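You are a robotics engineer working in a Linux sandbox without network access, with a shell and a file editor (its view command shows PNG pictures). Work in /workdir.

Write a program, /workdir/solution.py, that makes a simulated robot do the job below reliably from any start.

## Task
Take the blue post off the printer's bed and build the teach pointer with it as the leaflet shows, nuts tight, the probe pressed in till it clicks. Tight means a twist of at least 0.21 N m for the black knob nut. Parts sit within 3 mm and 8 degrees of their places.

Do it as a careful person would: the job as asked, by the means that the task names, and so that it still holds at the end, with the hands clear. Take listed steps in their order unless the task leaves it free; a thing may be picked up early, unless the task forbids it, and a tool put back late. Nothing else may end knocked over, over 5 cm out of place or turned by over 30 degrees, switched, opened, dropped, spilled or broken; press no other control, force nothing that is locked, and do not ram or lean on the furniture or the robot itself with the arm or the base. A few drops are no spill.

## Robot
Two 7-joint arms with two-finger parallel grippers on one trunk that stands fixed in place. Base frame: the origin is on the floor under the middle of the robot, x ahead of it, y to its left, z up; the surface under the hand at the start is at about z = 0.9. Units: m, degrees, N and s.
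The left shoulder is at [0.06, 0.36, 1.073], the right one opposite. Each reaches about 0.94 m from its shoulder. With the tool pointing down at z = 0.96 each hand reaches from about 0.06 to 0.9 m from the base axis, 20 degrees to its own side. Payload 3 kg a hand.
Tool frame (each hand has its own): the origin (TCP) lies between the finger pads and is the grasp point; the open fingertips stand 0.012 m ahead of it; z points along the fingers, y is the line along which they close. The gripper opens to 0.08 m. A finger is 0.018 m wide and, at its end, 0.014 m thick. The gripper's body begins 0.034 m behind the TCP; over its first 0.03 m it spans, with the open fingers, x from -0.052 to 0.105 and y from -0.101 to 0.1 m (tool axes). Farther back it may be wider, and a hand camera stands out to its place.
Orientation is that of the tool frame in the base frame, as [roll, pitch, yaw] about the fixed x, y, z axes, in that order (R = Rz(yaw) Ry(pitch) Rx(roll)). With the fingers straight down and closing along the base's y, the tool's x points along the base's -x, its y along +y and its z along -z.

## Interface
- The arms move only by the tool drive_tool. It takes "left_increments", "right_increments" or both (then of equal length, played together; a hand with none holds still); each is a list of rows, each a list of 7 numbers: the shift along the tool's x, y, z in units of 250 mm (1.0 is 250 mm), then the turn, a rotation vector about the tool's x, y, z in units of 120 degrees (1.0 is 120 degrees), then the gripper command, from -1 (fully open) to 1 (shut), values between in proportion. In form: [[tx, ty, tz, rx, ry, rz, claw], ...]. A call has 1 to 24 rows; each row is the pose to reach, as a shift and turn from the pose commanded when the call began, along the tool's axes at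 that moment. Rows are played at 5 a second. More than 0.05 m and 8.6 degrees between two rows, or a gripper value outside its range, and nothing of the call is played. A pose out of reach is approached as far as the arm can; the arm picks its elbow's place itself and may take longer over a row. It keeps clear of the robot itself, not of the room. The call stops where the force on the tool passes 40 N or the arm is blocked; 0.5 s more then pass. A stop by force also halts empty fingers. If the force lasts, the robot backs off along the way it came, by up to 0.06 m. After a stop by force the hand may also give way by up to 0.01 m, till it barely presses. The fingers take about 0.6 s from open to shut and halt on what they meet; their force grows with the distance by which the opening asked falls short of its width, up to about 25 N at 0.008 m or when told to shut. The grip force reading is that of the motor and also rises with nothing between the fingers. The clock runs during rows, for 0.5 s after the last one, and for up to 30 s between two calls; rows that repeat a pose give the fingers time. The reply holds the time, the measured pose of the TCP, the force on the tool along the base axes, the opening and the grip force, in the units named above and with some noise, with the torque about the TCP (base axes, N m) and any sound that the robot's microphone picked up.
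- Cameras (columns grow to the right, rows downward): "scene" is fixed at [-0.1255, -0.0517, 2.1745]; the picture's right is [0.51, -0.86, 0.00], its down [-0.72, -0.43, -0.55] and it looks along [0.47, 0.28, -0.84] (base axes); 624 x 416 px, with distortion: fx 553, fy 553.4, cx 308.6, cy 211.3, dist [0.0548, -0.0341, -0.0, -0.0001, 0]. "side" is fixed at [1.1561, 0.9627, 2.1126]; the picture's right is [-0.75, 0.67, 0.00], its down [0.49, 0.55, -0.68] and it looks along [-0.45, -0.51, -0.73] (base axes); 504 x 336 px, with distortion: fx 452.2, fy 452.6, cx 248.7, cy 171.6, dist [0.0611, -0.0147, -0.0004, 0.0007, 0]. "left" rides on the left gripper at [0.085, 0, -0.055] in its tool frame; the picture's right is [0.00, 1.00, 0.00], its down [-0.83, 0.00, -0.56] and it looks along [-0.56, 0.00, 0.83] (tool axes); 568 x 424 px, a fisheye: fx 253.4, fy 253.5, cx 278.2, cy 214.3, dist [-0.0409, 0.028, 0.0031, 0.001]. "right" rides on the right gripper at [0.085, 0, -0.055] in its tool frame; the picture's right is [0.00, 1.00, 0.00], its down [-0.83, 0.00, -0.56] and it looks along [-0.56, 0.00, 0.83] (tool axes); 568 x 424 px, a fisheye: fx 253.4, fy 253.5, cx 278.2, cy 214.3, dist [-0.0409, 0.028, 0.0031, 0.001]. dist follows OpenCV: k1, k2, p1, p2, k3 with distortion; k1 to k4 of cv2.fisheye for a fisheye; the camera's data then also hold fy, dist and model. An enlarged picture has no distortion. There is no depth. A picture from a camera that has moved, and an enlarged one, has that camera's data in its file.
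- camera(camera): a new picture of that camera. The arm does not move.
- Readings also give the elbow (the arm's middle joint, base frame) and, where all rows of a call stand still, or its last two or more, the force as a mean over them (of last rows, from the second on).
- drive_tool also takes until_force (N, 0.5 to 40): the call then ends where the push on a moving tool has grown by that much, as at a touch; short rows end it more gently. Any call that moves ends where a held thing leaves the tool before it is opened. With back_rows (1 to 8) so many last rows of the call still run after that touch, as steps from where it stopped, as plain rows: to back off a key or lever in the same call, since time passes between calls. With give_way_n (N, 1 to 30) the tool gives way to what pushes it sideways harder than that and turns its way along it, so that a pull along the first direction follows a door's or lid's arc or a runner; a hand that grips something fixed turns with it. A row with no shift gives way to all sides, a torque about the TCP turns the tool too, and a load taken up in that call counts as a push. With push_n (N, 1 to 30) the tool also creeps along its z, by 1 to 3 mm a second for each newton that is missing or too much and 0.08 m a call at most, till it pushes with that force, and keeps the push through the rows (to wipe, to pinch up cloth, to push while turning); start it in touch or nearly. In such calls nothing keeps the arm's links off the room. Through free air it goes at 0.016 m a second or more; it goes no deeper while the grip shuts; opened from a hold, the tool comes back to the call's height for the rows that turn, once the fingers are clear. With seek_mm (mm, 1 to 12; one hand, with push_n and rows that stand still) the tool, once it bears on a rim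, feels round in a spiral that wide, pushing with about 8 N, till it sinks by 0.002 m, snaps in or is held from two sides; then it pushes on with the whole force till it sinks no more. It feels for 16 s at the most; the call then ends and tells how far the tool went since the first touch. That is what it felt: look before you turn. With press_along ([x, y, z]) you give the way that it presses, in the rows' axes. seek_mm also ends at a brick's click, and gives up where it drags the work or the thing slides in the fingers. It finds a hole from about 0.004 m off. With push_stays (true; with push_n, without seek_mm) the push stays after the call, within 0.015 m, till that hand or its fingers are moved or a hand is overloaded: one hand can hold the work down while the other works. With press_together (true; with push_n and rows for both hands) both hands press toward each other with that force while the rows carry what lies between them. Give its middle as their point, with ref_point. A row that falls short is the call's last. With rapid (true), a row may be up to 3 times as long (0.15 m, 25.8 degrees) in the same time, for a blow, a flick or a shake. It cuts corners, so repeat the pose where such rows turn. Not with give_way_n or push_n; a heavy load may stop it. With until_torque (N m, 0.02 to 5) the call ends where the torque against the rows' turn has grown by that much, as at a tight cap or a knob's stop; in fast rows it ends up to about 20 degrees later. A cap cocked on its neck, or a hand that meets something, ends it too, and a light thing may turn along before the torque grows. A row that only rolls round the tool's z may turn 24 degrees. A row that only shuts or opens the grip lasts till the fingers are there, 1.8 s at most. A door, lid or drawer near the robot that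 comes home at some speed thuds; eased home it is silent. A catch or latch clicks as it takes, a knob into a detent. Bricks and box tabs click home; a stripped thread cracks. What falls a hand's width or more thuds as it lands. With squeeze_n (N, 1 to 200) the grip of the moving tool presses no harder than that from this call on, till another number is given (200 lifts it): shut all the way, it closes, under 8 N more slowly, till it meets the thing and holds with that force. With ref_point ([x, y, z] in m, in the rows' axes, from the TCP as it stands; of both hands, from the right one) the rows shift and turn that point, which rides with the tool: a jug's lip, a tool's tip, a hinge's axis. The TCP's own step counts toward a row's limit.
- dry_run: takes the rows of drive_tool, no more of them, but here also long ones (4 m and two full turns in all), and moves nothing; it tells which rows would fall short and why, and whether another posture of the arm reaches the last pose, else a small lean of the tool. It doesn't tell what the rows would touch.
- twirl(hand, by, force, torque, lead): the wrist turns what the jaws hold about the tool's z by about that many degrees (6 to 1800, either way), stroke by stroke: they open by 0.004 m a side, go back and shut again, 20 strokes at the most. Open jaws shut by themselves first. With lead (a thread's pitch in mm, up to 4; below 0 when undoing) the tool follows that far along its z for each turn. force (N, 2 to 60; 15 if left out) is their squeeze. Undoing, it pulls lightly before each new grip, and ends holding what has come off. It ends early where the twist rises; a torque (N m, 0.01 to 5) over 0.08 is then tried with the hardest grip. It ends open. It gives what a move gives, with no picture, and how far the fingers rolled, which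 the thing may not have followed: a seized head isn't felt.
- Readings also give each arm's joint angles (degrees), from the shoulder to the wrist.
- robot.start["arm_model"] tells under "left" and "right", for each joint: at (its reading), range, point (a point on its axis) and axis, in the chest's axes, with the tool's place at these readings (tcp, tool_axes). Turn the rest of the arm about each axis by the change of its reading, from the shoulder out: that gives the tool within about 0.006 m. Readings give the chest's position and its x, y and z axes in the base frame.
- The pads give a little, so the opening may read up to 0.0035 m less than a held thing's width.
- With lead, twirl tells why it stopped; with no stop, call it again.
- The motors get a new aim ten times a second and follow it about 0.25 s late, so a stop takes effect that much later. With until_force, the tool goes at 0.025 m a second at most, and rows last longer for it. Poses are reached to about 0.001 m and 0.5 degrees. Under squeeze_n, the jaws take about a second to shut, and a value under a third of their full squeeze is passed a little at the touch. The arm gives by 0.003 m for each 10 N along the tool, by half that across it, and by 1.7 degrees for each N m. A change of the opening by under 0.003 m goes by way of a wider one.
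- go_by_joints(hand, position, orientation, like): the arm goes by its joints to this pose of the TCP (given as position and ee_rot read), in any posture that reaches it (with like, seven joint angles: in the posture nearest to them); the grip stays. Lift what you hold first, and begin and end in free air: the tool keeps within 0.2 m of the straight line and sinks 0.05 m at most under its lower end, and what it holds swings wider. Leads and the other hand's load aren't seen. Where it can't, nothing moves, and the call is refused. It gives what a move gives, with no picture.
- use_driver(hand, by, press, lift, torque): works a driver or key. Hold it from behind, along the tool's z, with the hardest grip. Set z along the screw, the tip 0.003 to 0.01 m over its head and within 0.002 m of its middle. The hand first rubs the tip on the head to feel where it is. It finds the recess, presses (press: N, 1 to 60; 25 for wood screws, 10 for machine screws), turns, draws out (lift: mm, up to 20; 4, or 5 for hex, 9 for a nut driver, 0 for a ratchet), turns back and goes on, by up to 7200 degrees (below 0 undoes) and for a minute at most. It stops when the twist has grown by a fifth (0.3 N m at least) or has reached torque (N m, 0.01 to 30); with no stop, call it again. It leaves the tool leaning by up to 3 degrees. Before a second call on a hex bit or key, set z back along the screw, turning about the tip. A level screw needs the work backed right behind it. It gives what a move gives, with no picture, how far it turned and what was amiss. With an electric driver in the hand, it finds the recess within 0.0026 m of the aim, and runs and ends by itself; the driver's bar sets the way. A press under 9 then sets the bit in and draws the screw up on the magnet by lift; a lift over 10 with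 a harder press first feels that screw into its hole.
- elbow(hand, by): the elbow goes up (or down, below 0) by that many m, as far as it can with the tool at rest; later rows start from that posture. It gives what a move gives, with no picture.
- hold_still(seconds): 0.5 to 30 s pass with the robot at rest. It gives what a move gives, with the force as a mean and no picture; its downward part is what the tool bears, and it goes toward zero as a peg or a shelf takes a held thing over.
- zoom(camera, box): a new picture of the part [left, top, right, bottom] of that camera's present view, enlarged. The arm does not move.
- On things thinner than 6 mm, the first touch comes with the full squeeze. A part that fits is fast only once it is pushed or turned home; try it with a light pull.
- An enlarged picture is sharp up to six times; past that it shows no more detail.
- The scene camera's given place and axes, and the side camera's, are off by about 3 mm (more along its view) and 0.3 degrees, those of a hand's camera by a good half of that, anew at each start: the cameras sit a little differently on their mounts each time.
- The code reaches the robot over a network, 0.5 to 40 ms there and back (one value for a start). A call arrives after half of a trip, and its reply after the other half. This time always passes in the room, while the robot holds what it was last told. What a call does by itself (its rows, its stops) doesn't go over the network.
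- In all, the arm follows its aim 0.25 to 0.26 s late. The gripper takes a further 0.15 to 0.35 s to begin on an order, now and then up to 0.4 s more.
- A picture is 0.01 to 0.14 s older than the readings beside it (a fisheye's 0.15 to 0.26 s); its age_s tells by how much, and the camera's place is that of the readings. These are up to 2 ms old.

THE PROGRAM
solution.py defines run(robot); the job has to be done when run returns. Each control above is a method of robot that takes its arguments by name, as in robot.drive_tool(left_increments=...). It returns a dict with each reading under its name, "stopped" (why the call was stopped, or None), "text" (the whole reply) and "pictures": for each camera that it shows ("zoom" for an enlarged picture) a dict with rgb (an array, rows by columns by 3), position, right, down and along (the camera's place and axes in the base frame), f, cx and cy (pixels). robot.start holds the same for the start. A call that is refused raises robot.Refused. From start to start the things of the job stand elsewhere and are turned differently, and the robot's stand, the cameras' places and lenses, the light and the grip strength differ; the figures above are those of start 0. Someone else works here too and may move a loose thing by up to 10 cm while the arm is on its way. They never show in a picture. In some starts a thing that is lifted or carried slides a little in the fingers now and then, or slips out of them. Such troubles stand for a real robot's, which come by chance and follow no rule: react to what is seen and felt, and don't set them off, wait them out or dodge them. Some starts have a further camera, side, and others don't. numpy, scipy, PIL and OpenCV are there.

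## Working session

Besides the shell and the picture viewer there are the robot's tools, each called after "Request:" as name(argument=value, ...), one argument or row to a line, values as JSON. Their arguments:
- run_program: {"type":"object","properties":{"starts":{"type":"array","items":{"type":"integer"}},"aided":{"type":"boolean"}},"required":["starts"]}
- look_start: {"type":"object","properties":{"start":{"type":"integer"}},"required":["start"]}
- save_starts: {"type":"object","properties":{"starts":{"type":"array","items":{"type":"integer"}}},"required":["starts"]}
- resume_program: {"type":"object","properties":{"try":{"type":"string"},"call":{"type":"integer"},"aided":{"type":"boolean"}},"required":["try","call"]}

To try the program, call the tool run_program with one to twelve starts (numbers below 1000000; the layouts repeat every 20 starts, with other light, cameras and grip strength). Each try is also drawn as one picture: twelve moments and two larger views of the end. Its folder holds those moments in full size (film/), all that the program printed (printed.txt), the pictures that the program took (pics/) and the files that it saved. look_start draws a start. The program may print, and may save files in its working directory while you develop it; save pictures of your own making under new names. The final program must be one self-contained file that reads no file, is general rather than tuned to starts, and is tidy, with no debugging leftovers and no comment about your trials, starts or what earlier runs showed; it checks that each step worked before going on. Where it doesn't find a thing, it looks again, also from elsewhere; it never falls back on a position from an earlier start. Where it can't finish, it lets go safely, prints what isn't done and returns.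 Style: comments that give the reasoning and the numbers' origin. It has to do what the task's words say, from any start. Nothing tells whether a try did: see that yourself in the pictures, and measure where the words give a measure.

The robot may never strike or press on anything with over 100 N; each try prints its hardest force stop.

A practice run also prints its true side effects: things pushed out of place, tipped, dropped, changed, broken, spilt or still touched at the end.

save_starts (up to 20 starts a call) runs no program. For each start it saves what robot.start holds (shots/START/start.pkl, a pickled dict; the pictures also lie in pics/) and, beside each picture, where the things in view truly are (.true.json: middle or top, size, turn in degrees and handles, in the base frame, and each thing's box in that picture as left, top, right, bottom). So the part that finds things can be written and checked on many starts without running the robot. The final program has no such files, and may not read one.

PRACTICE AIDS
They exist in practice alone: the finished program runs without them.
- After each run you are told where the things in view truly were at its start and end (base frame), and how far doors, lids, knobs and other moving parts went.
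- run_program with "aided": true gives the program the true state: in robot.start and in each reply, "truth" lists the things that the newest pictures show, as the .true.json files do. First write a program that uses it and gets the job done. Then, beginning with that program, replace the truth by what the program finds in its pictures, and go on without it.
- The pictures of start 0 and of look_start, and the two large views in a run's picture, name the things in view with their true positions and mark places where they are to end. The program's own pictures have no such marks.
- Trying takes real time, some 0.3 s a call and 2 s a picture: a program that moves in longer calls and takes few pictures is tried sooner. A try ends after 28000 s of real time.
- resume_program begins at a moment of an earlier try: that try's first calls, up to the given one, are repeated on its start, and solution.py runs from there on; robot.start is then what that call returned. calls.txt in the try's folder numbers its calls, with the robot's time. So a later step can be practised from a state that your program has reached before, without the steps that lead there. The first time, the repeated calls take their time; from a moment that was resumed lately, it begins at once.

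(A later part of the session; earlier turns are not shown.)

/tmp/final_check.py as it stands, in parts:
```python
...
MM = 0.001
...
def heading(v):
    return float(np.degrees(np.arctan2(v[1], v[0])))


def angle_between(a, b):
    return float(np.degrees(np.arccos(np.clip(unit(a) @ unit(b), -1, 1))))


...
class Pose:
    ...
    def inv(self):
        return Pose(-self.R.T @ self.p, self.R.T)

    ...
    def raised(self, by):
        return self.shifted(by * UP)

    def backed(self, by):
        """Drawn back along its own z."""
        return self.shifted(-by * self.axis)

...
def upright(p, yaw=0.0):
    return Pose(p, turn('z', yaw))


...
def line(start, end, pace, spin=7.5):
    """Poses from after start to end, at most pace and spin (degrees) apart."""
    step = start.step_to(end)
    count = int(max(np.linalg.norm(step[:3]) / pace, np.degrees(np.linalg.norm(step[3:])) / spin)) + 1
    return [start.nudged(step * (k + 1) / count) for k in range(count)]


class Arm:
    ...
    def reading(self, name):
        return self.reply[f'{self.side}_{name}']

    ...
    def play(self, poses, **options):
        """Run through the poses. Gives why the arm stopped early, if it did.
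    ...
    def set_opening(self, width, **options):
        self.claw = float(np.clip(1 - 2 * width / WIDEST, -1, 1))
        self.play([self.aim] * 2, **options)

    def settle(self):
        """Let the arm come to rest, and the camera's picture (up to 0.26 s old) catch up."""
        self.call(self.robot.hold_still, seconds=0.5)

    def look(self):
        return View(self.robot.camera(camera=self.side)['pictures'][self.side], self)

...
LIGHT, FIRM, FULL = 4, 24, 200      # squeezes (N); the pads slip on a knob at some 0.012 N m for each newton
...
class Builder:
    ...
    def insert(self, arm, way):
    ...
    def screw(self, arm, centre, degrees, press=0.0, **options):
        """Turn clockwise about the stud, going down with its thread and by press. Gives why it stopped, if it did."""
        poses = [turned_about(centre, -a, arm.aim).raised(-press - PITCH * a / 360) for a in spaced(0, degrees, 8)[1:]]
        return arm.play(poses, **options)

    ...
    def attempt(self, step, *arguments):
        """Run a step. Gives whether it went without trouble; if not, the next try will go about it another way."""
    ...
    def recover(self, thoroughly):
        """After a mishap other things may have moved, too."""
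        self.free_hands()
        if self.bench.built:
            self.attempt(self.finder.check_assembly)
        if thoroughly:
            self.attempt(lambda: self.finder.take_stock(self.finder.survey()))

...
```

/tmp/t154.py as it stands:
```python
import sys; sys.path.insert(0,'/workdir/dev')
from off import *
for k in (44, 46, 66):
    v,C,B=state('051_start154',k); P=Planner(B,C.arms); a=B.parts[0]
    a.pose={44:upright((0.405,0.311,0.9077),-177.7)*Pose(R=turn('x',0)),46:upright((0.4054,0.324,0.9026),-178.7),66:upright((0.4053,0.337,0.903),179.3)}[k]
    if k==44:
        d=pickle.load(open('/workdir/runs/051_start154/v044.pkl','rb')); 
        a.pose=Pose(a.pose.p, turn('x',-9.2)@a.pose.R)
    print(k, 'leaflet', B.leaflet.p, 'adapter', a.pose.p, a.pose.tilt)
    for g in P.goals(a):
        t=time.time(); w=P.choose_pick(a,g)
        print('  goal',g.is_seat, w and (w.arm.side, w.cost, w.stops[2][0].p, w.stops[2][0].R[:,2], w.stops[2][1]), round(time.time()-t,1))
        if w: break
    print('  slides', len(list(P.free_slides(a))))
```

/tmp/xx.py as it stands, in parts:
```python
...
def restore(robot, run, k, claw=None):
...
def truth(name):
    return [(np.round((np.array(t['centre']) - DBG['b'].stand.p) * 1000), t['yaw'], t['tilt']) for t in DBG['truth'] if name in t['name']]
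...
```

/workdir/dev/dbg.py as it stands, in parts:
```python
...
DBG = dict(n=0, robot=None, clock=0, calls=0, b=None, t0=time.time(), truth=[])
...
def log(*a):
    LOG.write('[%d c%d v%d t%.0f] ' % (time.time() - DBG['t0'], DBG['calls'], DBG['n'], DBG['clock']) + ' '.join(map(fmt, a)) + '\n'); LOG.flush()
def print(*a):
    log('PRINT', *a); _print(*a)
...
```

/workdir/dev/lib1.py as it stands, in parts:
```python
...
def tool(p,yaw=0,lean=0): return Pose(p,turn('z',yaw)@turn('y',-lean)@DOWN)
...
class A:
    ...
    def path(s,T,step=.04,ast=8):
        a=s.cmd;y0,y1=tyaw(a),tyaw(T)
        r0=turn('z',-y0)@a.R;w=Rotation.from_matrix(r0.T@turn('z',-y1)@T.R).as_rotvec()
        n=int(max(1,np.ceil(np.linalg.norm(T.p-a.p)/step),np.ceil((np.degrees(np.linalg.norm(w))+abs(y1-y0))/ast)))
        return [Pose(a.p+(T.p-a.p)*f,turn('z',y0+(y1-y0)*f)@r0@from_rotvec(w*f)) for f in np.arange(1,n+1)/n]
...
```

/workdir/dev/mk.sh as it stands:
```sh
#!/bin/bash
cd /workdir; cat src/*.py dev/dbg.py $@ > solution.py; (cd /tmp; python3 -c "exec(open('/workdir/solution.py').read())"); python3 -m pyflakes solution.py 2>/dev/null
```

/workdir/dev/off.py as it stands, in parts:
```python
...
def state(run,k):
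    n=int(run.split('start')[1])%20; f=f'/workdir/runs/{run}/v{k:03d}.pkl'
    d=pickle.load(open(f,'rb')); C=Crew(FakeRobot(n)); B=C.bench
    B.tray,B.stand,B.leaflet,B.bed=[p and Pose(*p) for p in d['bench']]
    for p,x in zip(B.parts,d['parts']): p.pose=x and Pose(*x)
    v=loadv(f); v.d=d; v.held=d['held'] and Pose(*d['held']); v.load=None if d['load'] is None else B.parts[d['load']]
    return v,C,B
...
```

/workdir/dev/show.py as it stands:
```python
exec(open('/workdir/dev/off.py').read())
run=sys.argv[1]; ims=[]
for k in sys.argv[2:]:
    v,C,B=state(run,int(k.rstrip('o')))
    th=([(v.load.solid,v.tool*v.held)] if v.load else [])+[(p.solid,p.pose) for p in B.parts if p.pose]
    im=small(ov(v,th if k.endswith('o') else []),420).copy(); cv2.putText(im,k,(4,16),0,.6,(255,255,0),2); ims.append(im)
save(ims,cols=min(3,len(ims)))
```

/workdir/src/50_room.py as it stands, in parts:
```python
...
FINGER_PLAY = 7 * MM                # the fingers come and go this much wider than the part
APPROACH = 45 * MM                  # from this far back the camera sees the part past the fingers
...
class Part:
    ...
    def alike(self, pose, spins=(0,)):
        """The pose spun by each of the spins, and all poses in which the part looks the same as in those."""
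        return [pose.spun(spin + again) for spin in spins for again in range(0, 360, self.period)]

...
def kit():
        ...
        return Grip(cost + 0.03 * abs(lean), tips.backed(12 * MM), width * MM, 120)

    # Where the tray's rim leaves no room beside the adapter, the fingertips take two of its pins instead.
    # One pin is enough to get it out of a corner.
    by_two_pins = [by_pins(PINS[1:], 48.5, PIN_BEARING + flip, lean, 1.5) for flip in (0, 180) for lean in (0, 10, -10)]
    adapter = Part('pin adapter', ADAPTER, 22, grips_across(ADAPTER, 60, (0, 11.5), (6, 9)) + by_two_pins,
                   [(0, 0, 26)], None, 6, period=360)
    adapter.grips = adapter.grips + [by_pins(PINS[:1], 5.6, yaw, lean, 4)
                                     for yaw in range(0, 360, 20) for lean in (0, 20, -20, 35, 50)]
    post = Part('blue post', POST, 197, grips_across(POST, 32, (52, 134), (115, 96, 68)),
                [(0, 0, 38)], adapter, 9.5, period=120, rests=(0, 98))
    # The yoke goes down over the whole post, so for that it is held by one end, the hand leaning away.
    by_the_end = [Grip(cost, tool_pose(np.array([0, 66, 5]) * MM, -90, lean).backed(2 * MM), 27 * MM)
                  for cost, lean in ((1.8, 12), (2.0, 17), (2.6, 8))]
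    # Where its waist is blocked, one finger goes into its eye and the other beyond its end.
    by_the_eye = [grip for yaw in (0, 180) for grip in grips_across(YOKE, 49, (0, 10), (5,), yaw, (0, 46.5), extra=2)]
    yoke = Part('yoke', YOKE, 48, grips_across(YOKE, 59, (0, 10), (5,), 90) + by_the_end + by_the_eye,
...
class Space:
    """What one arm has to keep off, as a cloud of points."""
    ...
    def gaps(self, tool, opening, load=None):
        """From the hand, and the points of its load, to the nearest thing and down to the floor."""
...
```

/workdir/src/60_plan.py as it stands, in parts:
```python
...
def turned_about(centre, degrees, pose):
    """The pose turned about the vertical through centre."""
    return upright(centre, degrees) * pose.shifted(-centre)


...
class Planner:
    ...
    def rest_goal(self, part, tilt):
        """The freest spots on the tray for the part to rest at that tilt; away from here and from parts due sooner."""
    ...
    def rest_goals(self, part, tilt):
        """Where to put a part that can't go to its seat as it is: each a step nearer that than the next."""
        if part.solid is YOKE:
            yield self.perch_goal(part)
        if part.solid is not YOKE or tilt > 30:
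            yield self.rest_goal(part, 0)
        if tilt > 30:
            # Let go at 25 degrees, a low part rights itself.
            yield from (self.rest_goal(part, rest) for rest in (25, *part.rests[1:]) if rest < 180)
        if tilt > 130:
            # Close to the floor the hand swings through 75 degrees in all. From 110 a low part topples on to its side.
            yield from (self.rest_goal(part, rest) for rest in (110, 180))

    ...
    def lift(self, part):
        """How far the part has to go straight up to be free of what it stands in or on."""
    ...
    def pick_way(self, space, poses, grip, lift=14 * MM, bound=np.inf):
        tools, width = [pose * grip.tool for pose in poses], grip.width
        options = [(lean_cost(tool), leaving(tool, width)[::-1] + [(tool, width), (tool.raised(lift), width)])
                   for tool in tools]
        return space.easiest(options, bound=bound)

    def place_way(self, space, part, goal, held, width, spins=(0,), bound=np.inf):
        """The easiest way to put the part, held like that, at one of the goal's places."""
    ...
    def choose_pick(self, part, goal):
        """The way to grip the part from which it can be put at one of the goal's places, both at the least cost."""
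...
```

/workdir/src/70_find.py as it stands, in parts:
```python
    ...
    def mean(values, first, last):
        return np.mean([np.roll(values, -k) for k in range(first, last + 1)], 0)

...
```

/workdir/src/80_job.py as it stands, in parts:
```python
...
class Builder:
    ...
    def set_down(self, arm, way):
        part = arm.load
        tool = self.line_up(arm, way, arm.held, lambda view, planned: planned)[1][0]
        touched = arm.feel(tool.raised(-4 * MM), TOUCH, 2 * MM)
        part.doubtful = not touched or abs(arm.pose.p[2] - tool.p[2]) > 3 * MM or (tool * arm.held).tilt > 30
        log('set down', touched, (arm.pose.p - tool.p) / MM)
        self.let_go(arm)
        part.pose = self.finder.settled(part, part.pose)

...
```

```bash
cd /workdir && export OMP_NUM_THREADS=1 && grep -n "by_pins\|least_over" src/*.py | cut -c1-150 && cat > /tmp/t154b.py <<'EOF'
import sys; sys.path.insert(0,'/workdir/dev')
from off import *
for k,pose in ((46,upright((0.4054,0.324,0.9026),-178.7)),(66,upright((0.4053,0.337,0.903),179.3)),(46,upright((0.4054,0.311,0.904),-178.7))):
    v,C,B=state('051_start154',k); P=Planner(B,C.arms); a=B.parts[0]; a.pose=pose
    S=[Space(B,arm,a) for arm in C.arms]
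    res=[]
    for g in a.grips:
        if g.width>10*MM: continue
        for p in a.alike(a.pose,[0,120,240]):
            t=p*g.tool
            gp=np.min([S[1].gaps(x,g.width+FINGER_PLAY) for x in (t,t.backed(20*MM),t.backed(APPROACH),t.raised(14*MM))],0)
            res.append((gp[0],gp[1],heading(t.R[:,1])-90,np.degrees(np.arccos(-t.R[2,2])),t.p,g,p))
    res.sort(key=lambda r:-r[0])
    print(k,pose.p*1000, len(res))
    for r in res[:5]:
        print('  ',round(r[0]*1000,1),round(r[1]*1000,1),round(r[2]),round(r[3]),(r[4]*1000).round(), [(w:=P.pick_way(s,[r[6]],r[5],P.lift(a))) and round(w.cost,1) for s in S])
    print('  lift',P.lift(a), 'rest places', len(P.rest_goal(a,0).places))
EOF
python /tmp/t154b.py; python dev/show.py 051_start154 42 43 64 65 2>&1 | tail -1
```

```text
src/50_room.py:79:    def by_pins(pins, width, yaw, lean, cost):
src/50_room.py:85:    by_two_pins = [by_pins(PINS[1:], 48.5, PIN_BEARING + flip, lean, 1.5) for flip in (0, 180) for lean in (0, 10, -10)]
src/50_room.py:88:    adapter.grips = adapter.grips + [by_pins(PINS[:1], 5.6, yaw, lean, 4)
src/60_plan.py:143:        least_over = min(tall.query(middle[:2])[0] + 5 * MM, 45 * MM)     # never on toward or under what is tall
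src/60_plan.py:151:            if max(met) <= met[0] and over > least_over and on_table:
46 [405.4 324.  902.6] 270
   4.8 -26.8 -259 50 [396. 293. 931.] [None, None]
   4.4 2.3 81 35 [393. 295. 931.] [None, np.float64(1.7)]
   3.8 2.3 -259 35 [395. 295. 931.] [None, np.float64(1.8)]
   3.3 -26.8 81 50 [429. 316. 931.] [None, None]
   1.4 -26.8 81 50 [392. 293. 931.] [None, None]
  lift 0.014 rest places 4
66 [405.3 337.  903. ] 270
   0.4 -26.4 -261 50 [394. 306. 931.] [None, None]
   -2.7 2.7 -261 35 [394. 309. 931.] [None, None]
   -3.4 -14.3 19 35 [386. 313. 931.] [None, None]
   -3.5 -26.4 79 50 [391. 306. 931.] [None, None]
   -4.6 -14.3 39 35 [388. 311. 931.] [None, None]
  lift 0.014 rest places 4
46 [405.4 311.  904. ] 270
   7.1 -25.4 81 50 [429. 303. 932.] [None, None]
   4.2 -42.4 21 50 [385. 286. 932.] [None, None]
   4.2 3.7 81 35 [393. 282. 932.] [None, np.float64(1.6)]
   3.8 -13.3 41 35 [389. 284. 932.] [None, None]
   3.6 3.7 -259 35 [395. 282. 932.] [None, np.float64(1.8)]
  lift 0.017000000000000008 rest places 3
```

View /tmp/m.png

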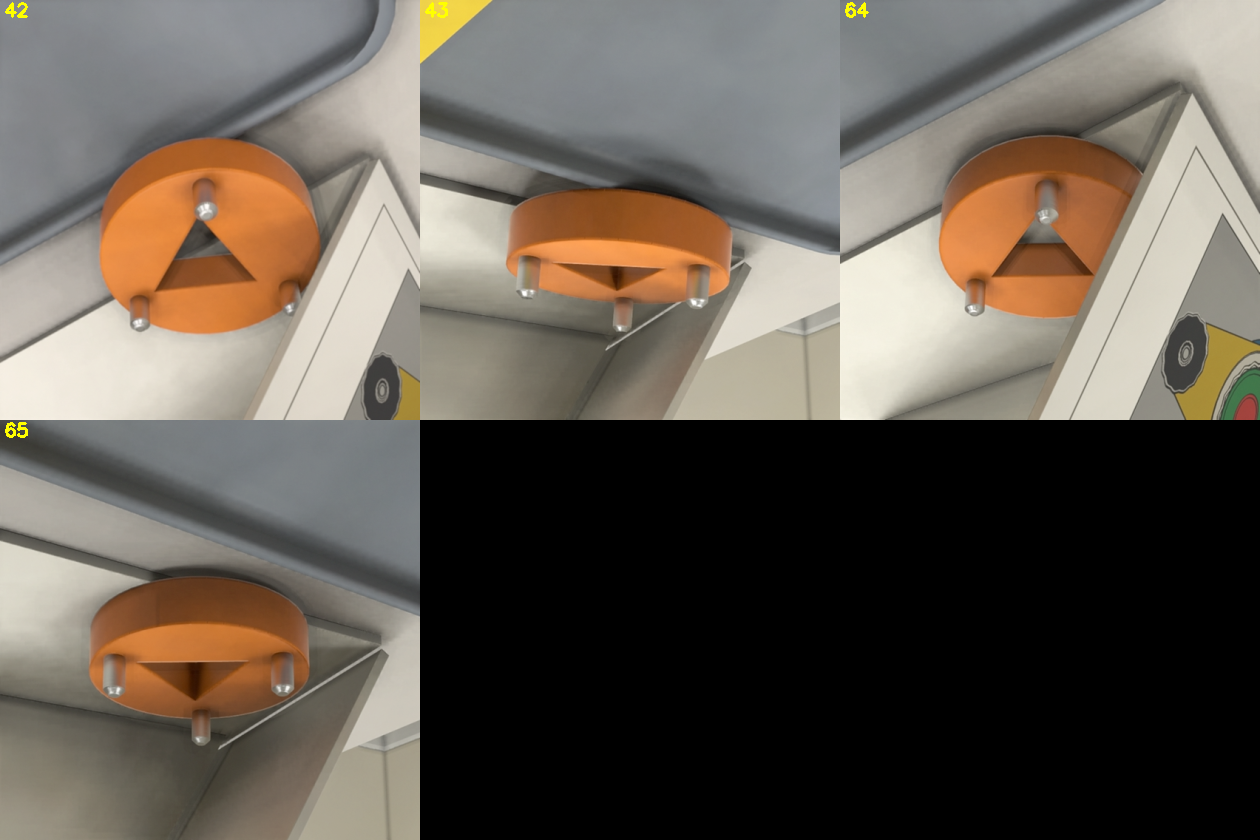

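```bash
cd /workdir && export OMP_NUM_THREADS=1 && cat > /tmp/t154c.py <<'EOF'
import sys; sys.path.insert(0,'/workdir/dev')
from off import *
v,C,B=state('051_start154',46); P=Planner(B,C.arms); a=B.parts[0]; a.pose=upright((0.4054,0.324,0.9026),-178.7)
S=[Space(B,arm,a) for arm in C.arms]
G=P.rest_goal(a,0); print([(round(c,1),(p.p*1000).round()) for c,p,r in G.places])
for g in a.grips:
    if g.width>10*MM: continue
    w=P.pick_way(S[1],a.alike(a.pose,[0,120,240]),g,P.lift(a))
    if w:
        print('pick',round(g.cost,1),round(w.cost,1), P.place_way(S[1],a,G,g.tool.inv(),g.width,a.spins))
        for c,p,r in G.places:
            gs=[S[1].gaps(q*g.tool,g.width+FINGER_PLAY) for q in a.alike(p,a.spins)]
            print('   ',(np.array(gs).min(1)*1000).round())
print(P.choose_pick(a,G))
EOF
python /tmp/t154c.py 2>&1 | cut -c1-220 | head -40
```

```text
[(np.float64(0.7), array([396., 175., 904.])), (np.float64(1.3), array([396., 215., 904.])), (np.float64(2.0), array([416., 145., 904.])), (np.float64(2.9), array([416., 245., 904.]))]
pick 5.0 1.7 None
    [-13. -13. -13. -17. -21.  -9. -16. -15.  -7. -13. -24. -15. -13.  -3. -24. -32. -18. -19. -13. -13. -13. -13. -13. -13.]
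    [-13. -13. -13. -13. -18. -11. -14. -10.  -8.  -4. -13. -13. -13. -20. -27. -33. -31. -20. -13. -21. -22. -13. -13. -13.]
    [-13. -13. -13. -13. -17. -23. -24. -24. -24. -21. -13. -13. -13. -13.  -7. -22. -18. -13. -13. -13. -13. -13. -13. -13.]
    [-13. -13. -13. -13. -17.  -7. -12. -13.  -6. -13. -13. -13. -13. -13. -31. -33. -33. -29. -22. -24. -24. -21. -13. -13.]
pick 5.0 1.8 None
    [-13. -13. -15. -13.  -9. -16. -15.  -7. -13. -24. -13. -13.  -6. -29. -29. -15. -19. -13. -13. -13. -13. -13. -13. -13.]
    [-13. -13. -13. -20.  -9. -18.  -7. -10.  -4. -13. -13. -13. -18. -31. -33. -29. -20. -13. -23. -23. -13. -13. -13. -13.]
    [-13. -13. -14. -22. -24. -24. -24. -24. -22. -13. -13. -13. -13. -10. -27. -13. -13. -13. -13. -13. -13. -13. -13. -13.]
    [-13. -13. -13. -13.  -7.  -9. -13.  -6. -13. -13. -13. -13. -13. -32. -33. -33. -29. -24. -24. -24. -22. -13. -13. -13.]
None
```

```bash
cd /workdir && export OMP_NUM_THREADS=1 && python - <<'EOF'
import sys; sys.path.insert(0,'dev'); from ed import *
f='src/60_plan.py'
sub(f, """            yield self.rest_goal(part, 0)
        if tilt > 30:
            # Let go at 25 degrees, a low part rights itself.
""", """            # Let go at 15 degrees a part rights itself, and a low one at 25, too.
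            yield from (self.rest_goal(part, rest) for rest in (0, 15))
        if tilt > 30:
""")
sub('src/80_job.py', "(tool * arm.held).tilt > 30", "(tool * arm.held).tilt > 10")
sub('src/50_room.py', "for lean in (0, 20, -20, 35, 50)]", "for lean in (0, 20, -20, 28, 35)]")
EOF
python /tmp/t154.py 2>&1 | cut -c1-200; grep -n "measured pin adapter\|Trouble" runs/051_start154/log.txt | head -3
```

```text
44 leaflet [0.45 0.32 0.9 ] adapter [0.41 0.31 0.91] 9.200000000000005
  goal True None 3.9
  goal False ('right', np.float64(3.3865423124527823), array([0.39, 0.29, 0.94]), array([ 0.22,  0.27, -0.94]), 0.0056) 3.8
  slides 1
46 leaflet [0.45 0.32 0.9 ] adapter [0.41 0.32 0.9 ] 0.0
  goal True None 4.1
  goal False None 4.4
  goal False ('right', np.float64(2.8145332996479833), array([0.39, 0.3 , 0.93]), array([ 0.09,  0.57, -0.82]), 0.0056) 4.8
  slides 0
66 leaflet [0.45 0.32 0.9 ] adapter [0.41 0.34 0.9 ] 0.0
  goal True None 4.0
  goal False None 4.4
  goal False None 4.4
  slides 0
32:[1380 c112 v30 t220] PRINT Trouble: the pin adapter slipped out of the fingers
36:[1527 c154 v43 t310] measured pin adapter 0.707 (-45.2 281.0 3.7 y-177.7 t9.2)
39:[1715 c172 v45 t371] measured pin adapter 0.719 (-44.6 294.0 -1.4 y-178.7 t0.6)
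```

```bash
cd /workdir && cat > /tmp/x.py <<'EOF'

@guarded
def run(robot):
    b, arm = restore(robot, '051_start154', 43)
    B = b.bench; a = B.parts[0]; a.doubtful = True
    for _ in range(6):
        if a in B.built: break
        if not b.attempt(b.advance, a): b.recover(False)
        log('truth', truth('adapter'))
EOF
cat dev/res.py /tmp/x.py > /tmp/xx.py; sh dev/mk.sh /tmp/xx.py
```

```text
(no output)
```

Request:
resume_program(
  try="051_start154",
  call=154,
  aided=true,
)

```text
start 154: the program ran to its end; ended at 398 s after 52 calls; force stops 0; side effects: none; picture: runs/052_start154/film.png
truly, at the start (base frame, m): blue printed part middle [0.799, 0.013, 1.058], turned 11.0 degrees; pin adapter middle [0.387, 0.242, 0.915], turned 102.0 degrees; clamp yoke middle [0.485, 0.19, 0.919], turned -90.0 degrees; grip collar middle [0.48, -0.105, 0.93], turned -90.0 degrees; nose cap middle [0.369, 0.089, 0.923], turned 89.0 degrees; tip guard middle [0.372, -0.013, 0.927], turned 159.0 degrees; black knob nut middle [0.428, -0.198, 0.913], turned -49.0 degrees; black knob nut middle [0.33, -0.172, 0.911], turned 69.0 degrees; steel probe middle [0.48, -0.175, 0.93], turned -90.0 degrees; stop key middle [0.704, -0.244, 1.061], slid to -0.0 (shut 0.0, open 0.003); print key middle [0.704, -0.207, 1.061], slid to -0.0 (shut 0.0, open 0.003); head cable chain middle [0.81, 0.109, 1.22], slid to 0.0 (shut 0.0, open 0.055); feed key middle [0.704, -0.244, 1.03], slid to -0.0 (shut 0.0, open 0.003); heat key middle [0.704, -0.207, 1.03], slid to -0.0 (shut 0.0, open 0.003); home key middle [0.704, -0.244, 0.999], slid to -0.0 (shut 0.0, open 0.003); bed key middle [0.704, -0.207, 0.999], slid to -0.0 (shut 0.0, open 0.003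)
truly, at the end (base frame, m): blue printed part middle [0.395, -0.134, 0.973], turned 135.0 degrees; pin adapter middle [0.45, 0.03, 0.941], turned -90.0 degrees; clamp yoke middle [0.485, 0.19, 0.919], turned -90.0 degrees; grip collar middle [0.48, -0.105, 0.93], turned -90.0 degrees; nose cap middle [0.369, 0.089, 0.923], turned 89.0 degrees; tip guard middle [0.372, -0.013, 0.927], turned 159.0 degrees; black knob nut middle [0.428, -0.198, 0.913], turned -49.0 degrees; black knob nut middle [0.33, -0.172, 0.911], turned 69.0 degrees; steel probe middle [0.48, -0.175, 0.93], turned -90.0 degrees; flange stand middle [0.45, 0.03, 0.946], turned -90.0 degrees; pointer kit tray middle [0.44, 0.03, 0.907], turned -90.0 degrees; hex key middle [0.6, 0.14, 0.902], turned -78.0 degrees; pliers middle [0.623, -0.09, 0.908], turned 82.0 degrees; print bed middle [0.795, 0.035, 0.98], slid to 0.17 (shut 0.0, open 0.17); bed key middle [0.704, -0.207, 0.999], slid to -0.0 (shut 0.0, open 0.003); printer power switch middle [0.702, -0.207, 0.967], turned to 14.0 degrees (shut -14.0, open 14.0)
truly, parts that move: stop key slides from 0 (shut) to 3 (open) mm: -0 at the start, -0 to -0 on the way, -0 at the end; print key slides from 0 (shut) to 3 (open) mm: -0 at the start, -0 to -0 on the way, -0 at the end; head cable chain slides from 0 (shut) to 55 (open) mm: 0 at the start, 0 to 0 on the way, 0 at the end; feed key slides from 0 (shut) to 3 (open) mm: -0 at the start, -0 to -0 on the way, -0 at the end; heat key slides from 0 (shut) to 3 (open) mm: -0 at the start, -0 to -0 on the way, -0 at the end; home key slides from 0 (shut) to 3 (open) mm: -0 at the start, -0 to -0 on the way, -0 at the end; bed key slides from 0 (shut) to 3 (open) mm: -0 at the start, -0 to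 -0 on the way, -0 at the end; printer gantry slides from 0 (shut) to 168 (open) mm: 0.1 at the start, 0.1 to 0.1 on the way, 0.1 at the end
```

```bash
cd /workdir && cut -c1-200 runs/052_start154/log.txt; sed -n 322,334p runs/051_start148/calls.txt; grep -n "strokes\|hover knob" runs/051_start148/log.txt | cut -c1-170
```

```text
[542 c8 v2 t321] measured pin adapter 0.721 (-44.9 281.0 3.4 y-177.0 t9.5)
[550 c8 v2 t321] pick pin adapter False r c3.7 (-60 260 35) yaw43 lean21 q[67, 27, -1, 100, -22, 38, 37]
[572 c12 v3 t333] hover pin adapter 0.722 (-44.4 281.8 3.3 y-177.2 t9.2) [ 0.51  0.8  -0.04]
[593 c19 v4 t342] in hand pin adapter 0.538 (-42.9 282.7 19.9 y-177.6 t9.7) [-1.32 -1.41 -1.14  0.44 -0.19 -0.38]
[593 c19 v4 t342] put pin adapter False r c2.5 (-24 165 29) yaw145 lean29 q[49, 29, 1, 96, 32, 62, -113]
[609 c24 v5 t353] in hand pin adapter 0.755 (-52.3 173.8 26.2 y-75.2 t1.2) [ 1.5   1.33  1.21 -0.9   0.79 -0.08]
[614 c26 v5 t357] set down True [ 0.11  0.2  -0.36]
[618 c28 v5 t361] truth [(array([-53., 175.,  11.]), -165.0, 0)]
[621 c28 v5 t361] pick pin adapter True r c1.0 (-54 175 17) yaw30 lean-0 q[59, 25, 0, 100, 0, 55, 29]
[634 c34 v6 t373] hover pin adapter 0.879 (-53.4 175.0 0.0 y-75.2 t0.0) [ 0.78 -0.3   0.  ]
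[644 c41 v7 t382] in hand pin adapter 0.826 (-53.2 175.0 14.1 y-75.4 t0.5) [-0.09  0.09  0.19  0.49 -0.14 -0.17]
[644 c41 v7 t382] put pin adapter True r c0.6 (0 0 43) yaw105 lean-0 q[45, 9, 0, 125, 0, 47, -60]
[655 c46 v8 t390] in hand pin adapter 0.777 (-0.4 0.4 40.9 y-0.1 t0.3) [-0.02  0.1   0.14 -0.42 -0.17  0.07]
[656 c46 v8 t390] seat 0.652 (449.9 29.7 904.0 y-0.1 t0.0)
[660 c48 v8 t393] lowered pin adapter 0.430 [ 0.2 -0.4 -0.1]
[666 c52 v9 t398] seated pin adapter 0.913 (0.6 0.2 25.6 y-0.1 t0.0)
[666 c52 v9 t398] truth [(array([ 0.,  0., 37.]), -90.0, 0)]
[666 c52 v9 t398] truth [(array([ 0.,  0., 37.]), -90.0, 0)]
322 734.9 s drive_tool
323 736.5 s drive_tool
324 738.6 s drive_tool
325 741.4 s drive_tool
326 744.8 s drive_tool
327 746.3 s drive_tool
328 748.4 s drive_tool
329 750.9 s drive_tool
330 752.6 s drive_tool
331 753.6 s drive_tool
332 754.6 s drive_tool
333 755.6 s drive_tool
334 756.5 s drive_tool
63:[1674 c207 v44 t468] hover knob nut 0.774 (57.4 -293.6 -4.0 y0.0 t0.0) [-0.92 -0.99  0.  ]
72:[1724 c228 v47 t500] strokes r c1.6 (4 -61 98) yaw150 lean33 q[23, 23, 0, 91, 26, 87, -133]
73:[1734 c233 v48 t512] hover knob nut 0.664 (0.9 -58.6 84.0 y-55.4 t0.0) [ 0.69  0.   -0.03]
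103:[2340 c409 v52 t870] hover knob nut 0.752 (111.0 -234.5 -4.0 y-0.0 t0.0) [-0.51  0.07  0.  ]
119:[2429 c443 v57 t931] strokes l c1.7 (3 62 98) yaw-64 lean33 q[27, -6, -1, 138, 45, 29, -75]
120:[2434 c446 v58 t938] hover knob nut 0.620 (6.6 58.2 83.4 y-149.4 t0.0) [ 2.08 -0.29  0.05]
```

```bash
cd /workdir && cat > /tmp/x.py <<'EOF'

@guarded
def run(robot):
    b, arm = restore(robot, '051_start148', 48)
    B = b.bench; arm.claw = 1.0; arm.width = 28*MM
    centre = arm.pose.p - np.array([4, -2.35, 0])*MM
    home = arm.aim
    def T(tag):
        arm.look()
        log(tag, [(t['name'][:6], t['centre'], t['yaw']) for t in DBG['truth'] if ('nut' in t['name'] and t['centre'][2] > .95) or 'stand' in t['name']], arm.reading('grasp_force'), arm.opening/MM)
    def twist(n=4):
        v = []
        for _ in range(n):
            arm.settle(); v.append(arm.reading('torque')[2] + np.cross(arm.pose.p - centre, arm.force)[2])
        return np.mean(v)
    def regrip(at=0, sq=FIRM):
        arm.set_opening(arm.width + FINGER_PLAY, squeeze_n=FULL)
        t = turned_about(centre, -at, home)
        arm.play(line(arm.aim, t, 20 * MM, 18) + [t], rapid=True)
        arm.set_opening(0, squeeze_n=sq)
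    def gone(): return angle_between(arm.aim.R[:, 1], home.R[:, 1])
    T('start')
    s = b.screw(arm, centre, 100, until_torque=0.105); log('A', s, gone(), twist()); T('A')
    out = []
    for k in range(16):
        b.screw(arm, centre, 3); out.append(twist())
    log('slow', np.array(out)); T('slow')
    for lim in (0.21, 0.24, 0.27, 0.31):
        regrip()
        s = b.screw(arm, centre, 100, until_torque=lim); log('lim', lim, s, gone(), twist(2)); T('lim')
    regrip(sq=FULL)
    arm.play([turned_about(centre, -a, arm.aim) for a in (24, 48, 72, 96)], rapid=True); log('rapid', arm.reply['stopped'], arm.force); T('rapid')
    regrip(90, FULL)
    for j in range(4):
        out = []
        for k in range(5):
            arm.play([turned_about(centre, 2, arm.aim)]); out.append(twist(3))
        log('undo', np.array(out)); T('undo')
EOF
cat dev/res.py /tmp/x.py > /tmp/xx.py; sh dev/mk.sh /tmp/xx.py
```

```text
(no output)
```

Request:
resume_program(
  try="051_start148",
  call=329,
  aided=true,
)

```text
start 148: the program ran to its end; ended at 963 s after 208 calls; force stops 0; side effects: tp nut1 is still touched; picture: runs/053_start148/film.png
truly, at the start (base frame, m): blue printed part middle [0.866, 0.01, 1.058], turned -162.0 degrees; pin adapter middle [0.5, 0.22, 0.915], turned -70.0 degrees; clamp yoke middle [0.585, 0.19, 0.919], turned -90.0 degrees; grip collar middle [0.544, -0.121, 0.93], turned 100.0 degrees; nose cap middle [0.495, 0.14, 0.923], turned -90.0 degrees; tip guard middle [0.47, -0.019, 0.927], turned -61.0 degrees; black knob nut middle [0.665, -0.208, 0.909], turned -180.0 degrees; black knob nut middle [0.608, -0.263, 0.909], turned -13.0 degrees; steel probe middle [0.58, -0.175, 0.93], turned -90.0 degrees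; stop key middle [0.804, -0.244, 1.061], slid to -0.0 (shut 0.0, open 0.003); print key middle [0.804, -0.207, 1.061], slid to -0.0 (shut 0.0, open 0.003); feed key middle [0.804, -0.244, 1.03], slid to -0.0 (shut 0.0, open 0.003); heat key middle [0.804, -0.207, 1.03], slid to -0.0 (shut 0.0, open 0.003); home key middle [0.804, -0.244, 0.999], slid to -0.0 (shut 0.0, open 0.003); bed key middle [0.804, -0.207, 0.999], slid to -0.0 (shut 0.0, open 0.003); printer power switch middle [0.802, -0.207, 0.967], turned to 14.0 degrees (shut -14.0, open 14.0)
truly, at the end (base frame, m): blue printed part middle [0.555, 0.025, 1.011], turned 145.0 degrees; pin adapter middle [0.556, 0.026, 0.941], turned -95.0 degrees; clamp yoke middle [0.556, 0.026, 0.977], turned -95.0 degrees; grip collar middle [0.546, -0.121, 0.93], turned 100.0 degrees; nose cap middle [0.523, 0.153, 0.923], turned -90.0 degrees; tip guard middle [0.471, -0.019, 0.927], turned -60.0 degrees; black knob nut middle [0.665, -0.208, 0.909], turned -180.0 degrees; black knob nut middle [0.551, -0.031, 0.992], turned -6.0 degrees; steel probe middle [0.582, -0.175, 0.93], turned -90.0 degrees; flange stand middle [0.556, 0.026, 0.946], turned -95.0 degrees; pointer kit tray middle [0.541, 0.03, 0.907], turned -90.0 degrees; pliers middle [0.723, -0.09, 0.908], turned 82.0 degrees; hex key middle [0.7, 0.14, 0.902], turned -78.0 degrees; bed key middle [0.804, -0.207, 0.999], slid to -0.0 (shut 0.0, open 0.003); heat key middle [0.804, -0.207, 1.03], slid to -0.0 (shut 0.0, open 0.003); printer power switch middle [0.802, -0.207, 0.967], turned to 14.0 degrees (shut -14.0, open 14.0)
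truly, parts that move: stop key slides from 0 (shut) to 3 (open) mm: -0 at the start, -0 to -0 on the way, -0 at the end; print key slides from 0 (shut) to 3 (open) mm: -0 at the start, -0 to -0 on the way, -0 at the end; feed key slides from 0 (shut) to 3 (open) mm: -0 at the start, -0 to -0 on the way, -0 at the end; heat key slides from 0 (shut) to 3 (open) mm: -0 at the start, -0 to -0 on the way, -0 at the end; home key slides from 0 (shut) to 3 (open) mm: -0 at the start, -0 to -0 on the way, -0 at the end; bed key slides from 0 (shut) to 3 (open) mm: -0 at the start, -0 to -0 on the way, -0 at the end; printer power switch turns from -14 (shut) to 14 (open) degrees: 14 at the start, 14 to 14 on the way, 14 at the end; print bed slides from 0 (shut) to 170 (open) mm: 170 at the start, 170 to 170 on the way, 170 at the end
```

```bash
cd /workdir && cut -c1-240 runs/053_start148/log.txt
```

```text
[830 c1 v1 t0] start [('black ', [0.549, -0.031, 0.992], -3.0), ('flange', [0.552, 0.027, 0.946], -93.0)] 21.700 26.900
[843 c6 v1 t757] A stopped in row 2 (right hand): the torque grew by the amount asked; the commanded pose is now the measured one 10.055 -0.015
[844 c7 v2 t757] A [('black ', [0.549, -0.031, 0.992], -13.0), ('flange', [0.552, 0.027, 0.946], -93.0)] 20.800 26.900
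[1018 c87 v2 t836] slow [ 0.05  0.07  0.07  0.12  0.11  0.14  0.1   0.1   0.08  0.12  0.09  0.02 -0.02  0.04  0.14  0.16]
[1020 c88 v3 t836] slow [('black ', [0.549, -0.03, 0.992], -33.0), ('flange', [0.553, 0.028, 0.946], -94.0)] 21.700 27.000
[1038 c94 v3 t845] lim 0.210 None 100.000 0.019
[1039 c95 v4 t845] lim [('black ', [0.549, -0.03, 0.992], -35.0), ('flange', [0.554, 0.027, 0.946], -94.0)] 21.400 27.000
[1056 c101 v4 t855] lim 0.240 None 100.000 -0.031
[1057 c102 v5 t855] lim [('black ', [0.549, -0.03, 0.992], -35.0), ('flange', [0.554, 0.027, 0.946], -95.0)] 21.800 27.400
[1076 c108 v5 t866] lim 0.270 None 100.000 -0.061
[1078 c109 v6 t866] lim [('black ', [0.549, -0.03, 0.992], -36.0), ('flange', [0.554, 0.027, 0.946], -95.0)] 21.900 27.200
[1095 c115 v6 t876] lim 0.310 None 100.000 0.012
[1096 c116 v7 t876] lim [('black ', [0.549, -0.03, 0.992], -37.0), ('flange', [0.554, 0.027, 0.946], -95.0)] 21.200 27.300
[1106 c120 v7 t882] rapid None [-6.1 -1.1  0.7]
[1108 c121 v8 t882] rapid [('black ', [0.548, -0.03, 0.992], -46.0), ('flange', [0.555, 0.028, 0.946], -96.0)] 36.300 26.700
[1158 c144 v8 t905] undo [-0.14 -0.08 -0.13 -0.04 -0.1 ]
[1160 c145 v9 t905] undo [('black ', [0.549, -0.031, 0.992], -37.0), ('flange', [0.555, 0.027, 0.946], -96.0)] 36.100 26.800
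[1210 c165 v9 t925] undo [-0.08 -0.11 -0.02 -0.07 -0.08]
[1212 c166 v10 t925] undo [('black ', [0.549, -0.031, 0.992], -27.0), ('flange', [0.555, 0.027, 0.946], -96.0)] 35.800 26.800
[1260 c186 v10 t944] undo [-0.07 -0.03 -0.03 -0.04  0.02]
[1261 c187 v11 t944] undo [('black ', [0.55, -0.031, 0.992], -16.0), ('flange', [0.556, 0.026, 0.946], -95.0)] 36.400 26.800
[1316 c207 v11 t963] undo [-0.03 -0.03 -0.   -0.02  0.01]
[1318 c208 v12 t963] undo [('black ', [0.551, -0.031, 0.992], -6.0), ('flange', [0.556, 0.026, 0.946], -95.0)] 36.600 26.700
```

```bash
cd /workdir && python - <<'EOF'
s=open('/tmp/x.py').read()
i=s.index("    T('start')")
s=s[:i]+'''    def now(): return arm.reading('torque')[2] + np.cross(arm.pose.p - centre, arm.force)[2]
    arm.set_opening(0, squeeze_n=FULL); T('start')
    for j in range(8):
        out = []
        for k in range(3):
            b.screw(arm, centre, 3); out.append(now())
        log('steps', round(gone()), np.array(out), arm.force); T('   ')
    for lim in (0.21, 0.28):
        regrip(sq=FULL)
        s = b.screw(arm, centre, 48, until_torque=lim); log('lim', lim, s, gone(), now()); T('lim')
'''
open('/tmp/x.py','w').write(s)
EOF
cat dev/res.py /tmp/x.py > /tmp/xx.py; sh dev/mk.sh /tmp/xx.py
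```

```text
(no output)
```

Request:
resume_program(
  try="051_start148",
  call=329,
  aided=true,
)

```text
start 148: the program ran to its end; ended at 783 s after 44 calls; force stops 0; side effects: tp nut1 is still touched; picture: runs/054_start148/film.png
truly, at the start (base frame, m): blue printed part middle [0.866, 0.01, 1.058], turned -162.0 degrees; pin adapter middle [0.5, 0.22, 0.915], turned -70.0 degrees; clamp yoke middle [0.585, 0.19, 0.919], turned -90.0 degrees; grip collar middle [0.544, -0.121, 0.93], turned 100.0 degrees; nose cap middle [0.495, 0.14, 0.923], turned -90.0 degrees; tip guard middle [0.47, -0.019, 0.927], turned -61.0 degrees; black knob nut middle [0.665, -0.208, 0.909], turned -180.0 degrees; black knob nut middle [0.608, -0.263, 0.909], turned -13.0 degrees; steel probe middle [0.58, -0.175, 0.93], turned -90.0 degrees; stop key middle [0.804, -0.244, 1.061], slid to -0.0 (shut 0.0, open 0.003); print key middle [0.804, -0.207, 1.061], slid to -0.0 (shut 0.0, open 0.003); feed key middle [0.804, -0.244, 1.03], slid to -0.0 (shut 0.0, open 0.003); heat key middle [0.804, -0.207, 1.03], slid to -0.0 (shut 0.0, open 0.003); home key middle [0.804, -0.244, 0.999], slid to -0.0 (shut 0.0, open 0.003); bed key middle [0.804, -0.207, 0.999], slid to -0.0 (shut 0.0, open 0.003); printer power switch middle [0.802, -0.207, 0.967], turned to 14.0 degrees (shut -14.0, open 14.0)
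truly, at the end (base frame, m): blue printed part middle [0.552, 0.027, 1.011], turned 146.0 degrees; pin adapter middle [0.552, 0.028, 0.941], turned -94.0 degrees; clamp yoke middle [0.553, 0.027, 0.977], turned -94.0 degrees; grip collar middle [0.544, -0.121, 0.93], turned 100.0 degrees; nose cap middle [0.522, 0.153, 0.923], turned -90.0 degrees; tip guard middle [0.47, -0.019, 0.927], turned -61.0 degrees; black knob nut middle [0.665, -0.208, 0.909], turned -180.0 degrees; black knob nut middle [0.549, -0.03, 0.992], turned -45.0 degrees; steel probe middle [0.58, -0.175, 0.93], turned -90.0 degrees; flange stand middle [0.553, 0.028, 0.946], turned -94.0 degrees; pointer kit tray middle [0.54, 0.03, 0.907], turned -90.0 degrees; pliers middle [0.723, -0.09, 0.908], turned 82.0 degrees; hex key middle [0.7, 0.14, 0.902], turned -78.0 degrees; bed key middle [0.804, -0.207, 0.999], slid to -0.0 (shut 0.0, open 0.003); heat key middle [0.804, -0.207, 1.03], slid to -0.0 (shut 0.0, open 0.003); print key middle [0.804, -0.207, 1.061], slid to -0.0 (shut 0.0, open 0.003)
truly, parts that move: stop key slides from 0 (shut) to 3 (open) mm: -0 at the start, -0 to -0 on the way, -0 at the end; print key slides from 0 (shut) to 3 (open) mm: -0 at the start, -0 to -0 on the way, -0 at the end; feed key slides from 0 (shut) to 3 (open) mm: -0 at the start, -0 to -0 on the way, -0 at the end; heat key slides from 0 (shut) to 3 (open) mm: -0 at the start, -0 to -0 on the way, -0 at the end; home key slides from 0 (shut) to 3 (open) mm: -0 at the start, -0 to -0 on the way, -0 at the end; bed key slides from 0 (shut) to 3 (open) mm: -0 at the start, -0 to -0 on the way, -0 at the end; printer power switch turns from -14 (shut) to 14 (open) degrees: 14 at the start, 14 to 14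 on the way, 14 at the end; print bed slides from 0 (shut) to 170 (open) mm: 170 at the start, 170 to 170 on the way, 170 at the end
```

```bash
cd /workdir && cut -c1-200 runs/054_start148/log.txt
```

```text
[14 c2 v1 t753] start [('black ', [0.549, -0.031, 0.992], -3.0), ('flange', [0.552, 0.027, 0.946], -93.0)] 35.700 26.600
[21 c5 v1 t756] steps 9 [0.02 0.1  0.13] [-0.8 -2.5  0.1]
[23 c6 v2 t756]     [('black ', [0.549, -0.031, 0.992], -11.0), ('flange', [0.552, 0.027, 0.946], -93.0)] 35.700 26.600
[30 c9 v2 t758] steps 18 [0.11 0.14 0.25] [ 2.9 -1.6  0.5]
[31 c10 v3 t758]     [('black ', [0.549, -0.031, 0.992], -20.0), ('flange', [0.552, 0.027, 0.946], -93.0)] 35.700 26.600
[39 c13 v3 t760] steps 27 [0.33 0.3  0.25] [-0.2 -3.9 -0.4]
[40 c14 v4 t760]     [('black ', [0.549, -0.031, 0.992], -29.0), ('flange', [0.552, 0.027, 0.946], -93.0)] 35.900 26.600
[48 c17 v4 t762] steps 36 [0.37 0.41 0.47] [-3.2 -3.7  0.6]
[49 c18 v5 t762]     [('black ', [0.549, -0.03, 0.992], -37.0), ('flange', [0.552, 0.027, 0.946], -93.0)] 35.400 26.600
[56 c21 v5 t765] steps 45 [0.5  0.45 0.47] [-4.2 -6.3  1. ]
[57 c22 v6 t765]     [('black ', [0.549, -0.03, 0.992], -43.0), ('flange', [0.552, 0.028, 0.946], -94.0)] 35.500 26.800
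[64 c25 v6 t767] steps 54 [0.11 0.3  0.23] [ 1.5 -1.5 -0.4]
[66 c26 v7 t767]     [('black ', [0.549, -0.03, 0.992], -43.0), ('flange', [0.552, 0.028, 0.946], -94.0)] 35.900 26.900
[71 c29 v7 t769] steps 63 [0.23 0.13 0.17] [ 1.6 -0.4 -0.5]
[72 c30 v8 t769]     [('black ', [0.549, -0.03, 0.992], -43.0), ('flange', [0.552, 0.028, 0.946], -94.0)] 35.400 26.500
[78 c33 v8 t771] steps 72 [0.3  0.46 0.48] [ 0.9 -1.4 -0.2]
[79 c34 v9 t771]     [('black ', [0.549, -0.03, 0.992], -44.0), ('flange', [0.552, 0.028, 0.946], -94.0)] 36.300 26.800
[86 c38 v9 t777] lim 0.210 stopped in row 2 (right hand): the torque grew by the amount asked; the commanded pose is now the measured one 0.337 -0.272
[87 c39 v10 t777] lim [('black ', [0.549, -0.03, 0.992], -44.0), ('flange', [0.553, 0.028, 0.946], -94.0)] 35.800 26.800
[96 c43 v10 t783] lim 0.280 None 48.000 0.351
[98 c44 v11 t783] lim [('black ', [0.549, -0.03, 0.992], -45.0), ('flange', [0.553, 0.028, 0.946], -94.0)] 36.200 26.700
```

```bash
cd /workdir && rm -rf old/src9 && cp -r src old/src9 && python dev/final.py /workdir/solution.py && python -m pyflakes solution.py; grep -n "log(\|open(\|pickle\|DBG\|truth" solution.py; sed -n 1,32p solution.py; md5sum solution.py
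```

```text
unused globals []
unused methods/attrs []
unused in edges {'eye'}
unused in edges {'eye'}
2339 lines; longest 120
491:        return np.minimum(2.5 * np.abs(np.log((grey + 5.0) / (around + 5.0))), 1)
1043:    def in_the_open(self, points, eye):
1547:        light = np.log(sample(view.hsv, view.project(circles))[..., 2] + 0.01).mean(0)
1720:            shown = view.shows(cells) & bench.in_the_open(cells, view.eye)
"""Takes the blue post off the printer's bed and builds the teach pointer with it.

The leaflet's order is: pin adapter, blue post, yoke, two knob nuts (tight), collar, cap, probe (till it clicks), guard.

The hands' cameras do all the seeing. Each thing is a solid whose edges are fitted to the pictures: first from afar,
again just before the fingers close, and once more in the fingers, over its seat. Grips and ways are chosen by trying
the hand's shape against all that has been found. The last millimetres go by touch. Every step is checked; one that
fails raises Trouble, after which the part is looked for anew and the step is tried another way.

Lengths are in metres and angles in degrees, unless a comment says otherwise.
"""
import functools
import heapq
import itertools
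import warnings
from collections import Counter, namedtuple

import cv2
import numpy as np
from scipy.spatial import cKDTree
from scipy.spatial.transform import Rotation

MM = 0.001
UP = np.array([0.0, 0.0, 1.0])


class Trouble(Exception):
    """A step did not work out."""


class NoView(Trouble):
    """No camera can be brought to see a place."""
f00ffd751072e5853602a20823c55165  solution.py
python3.13: No module named pyflakes
```

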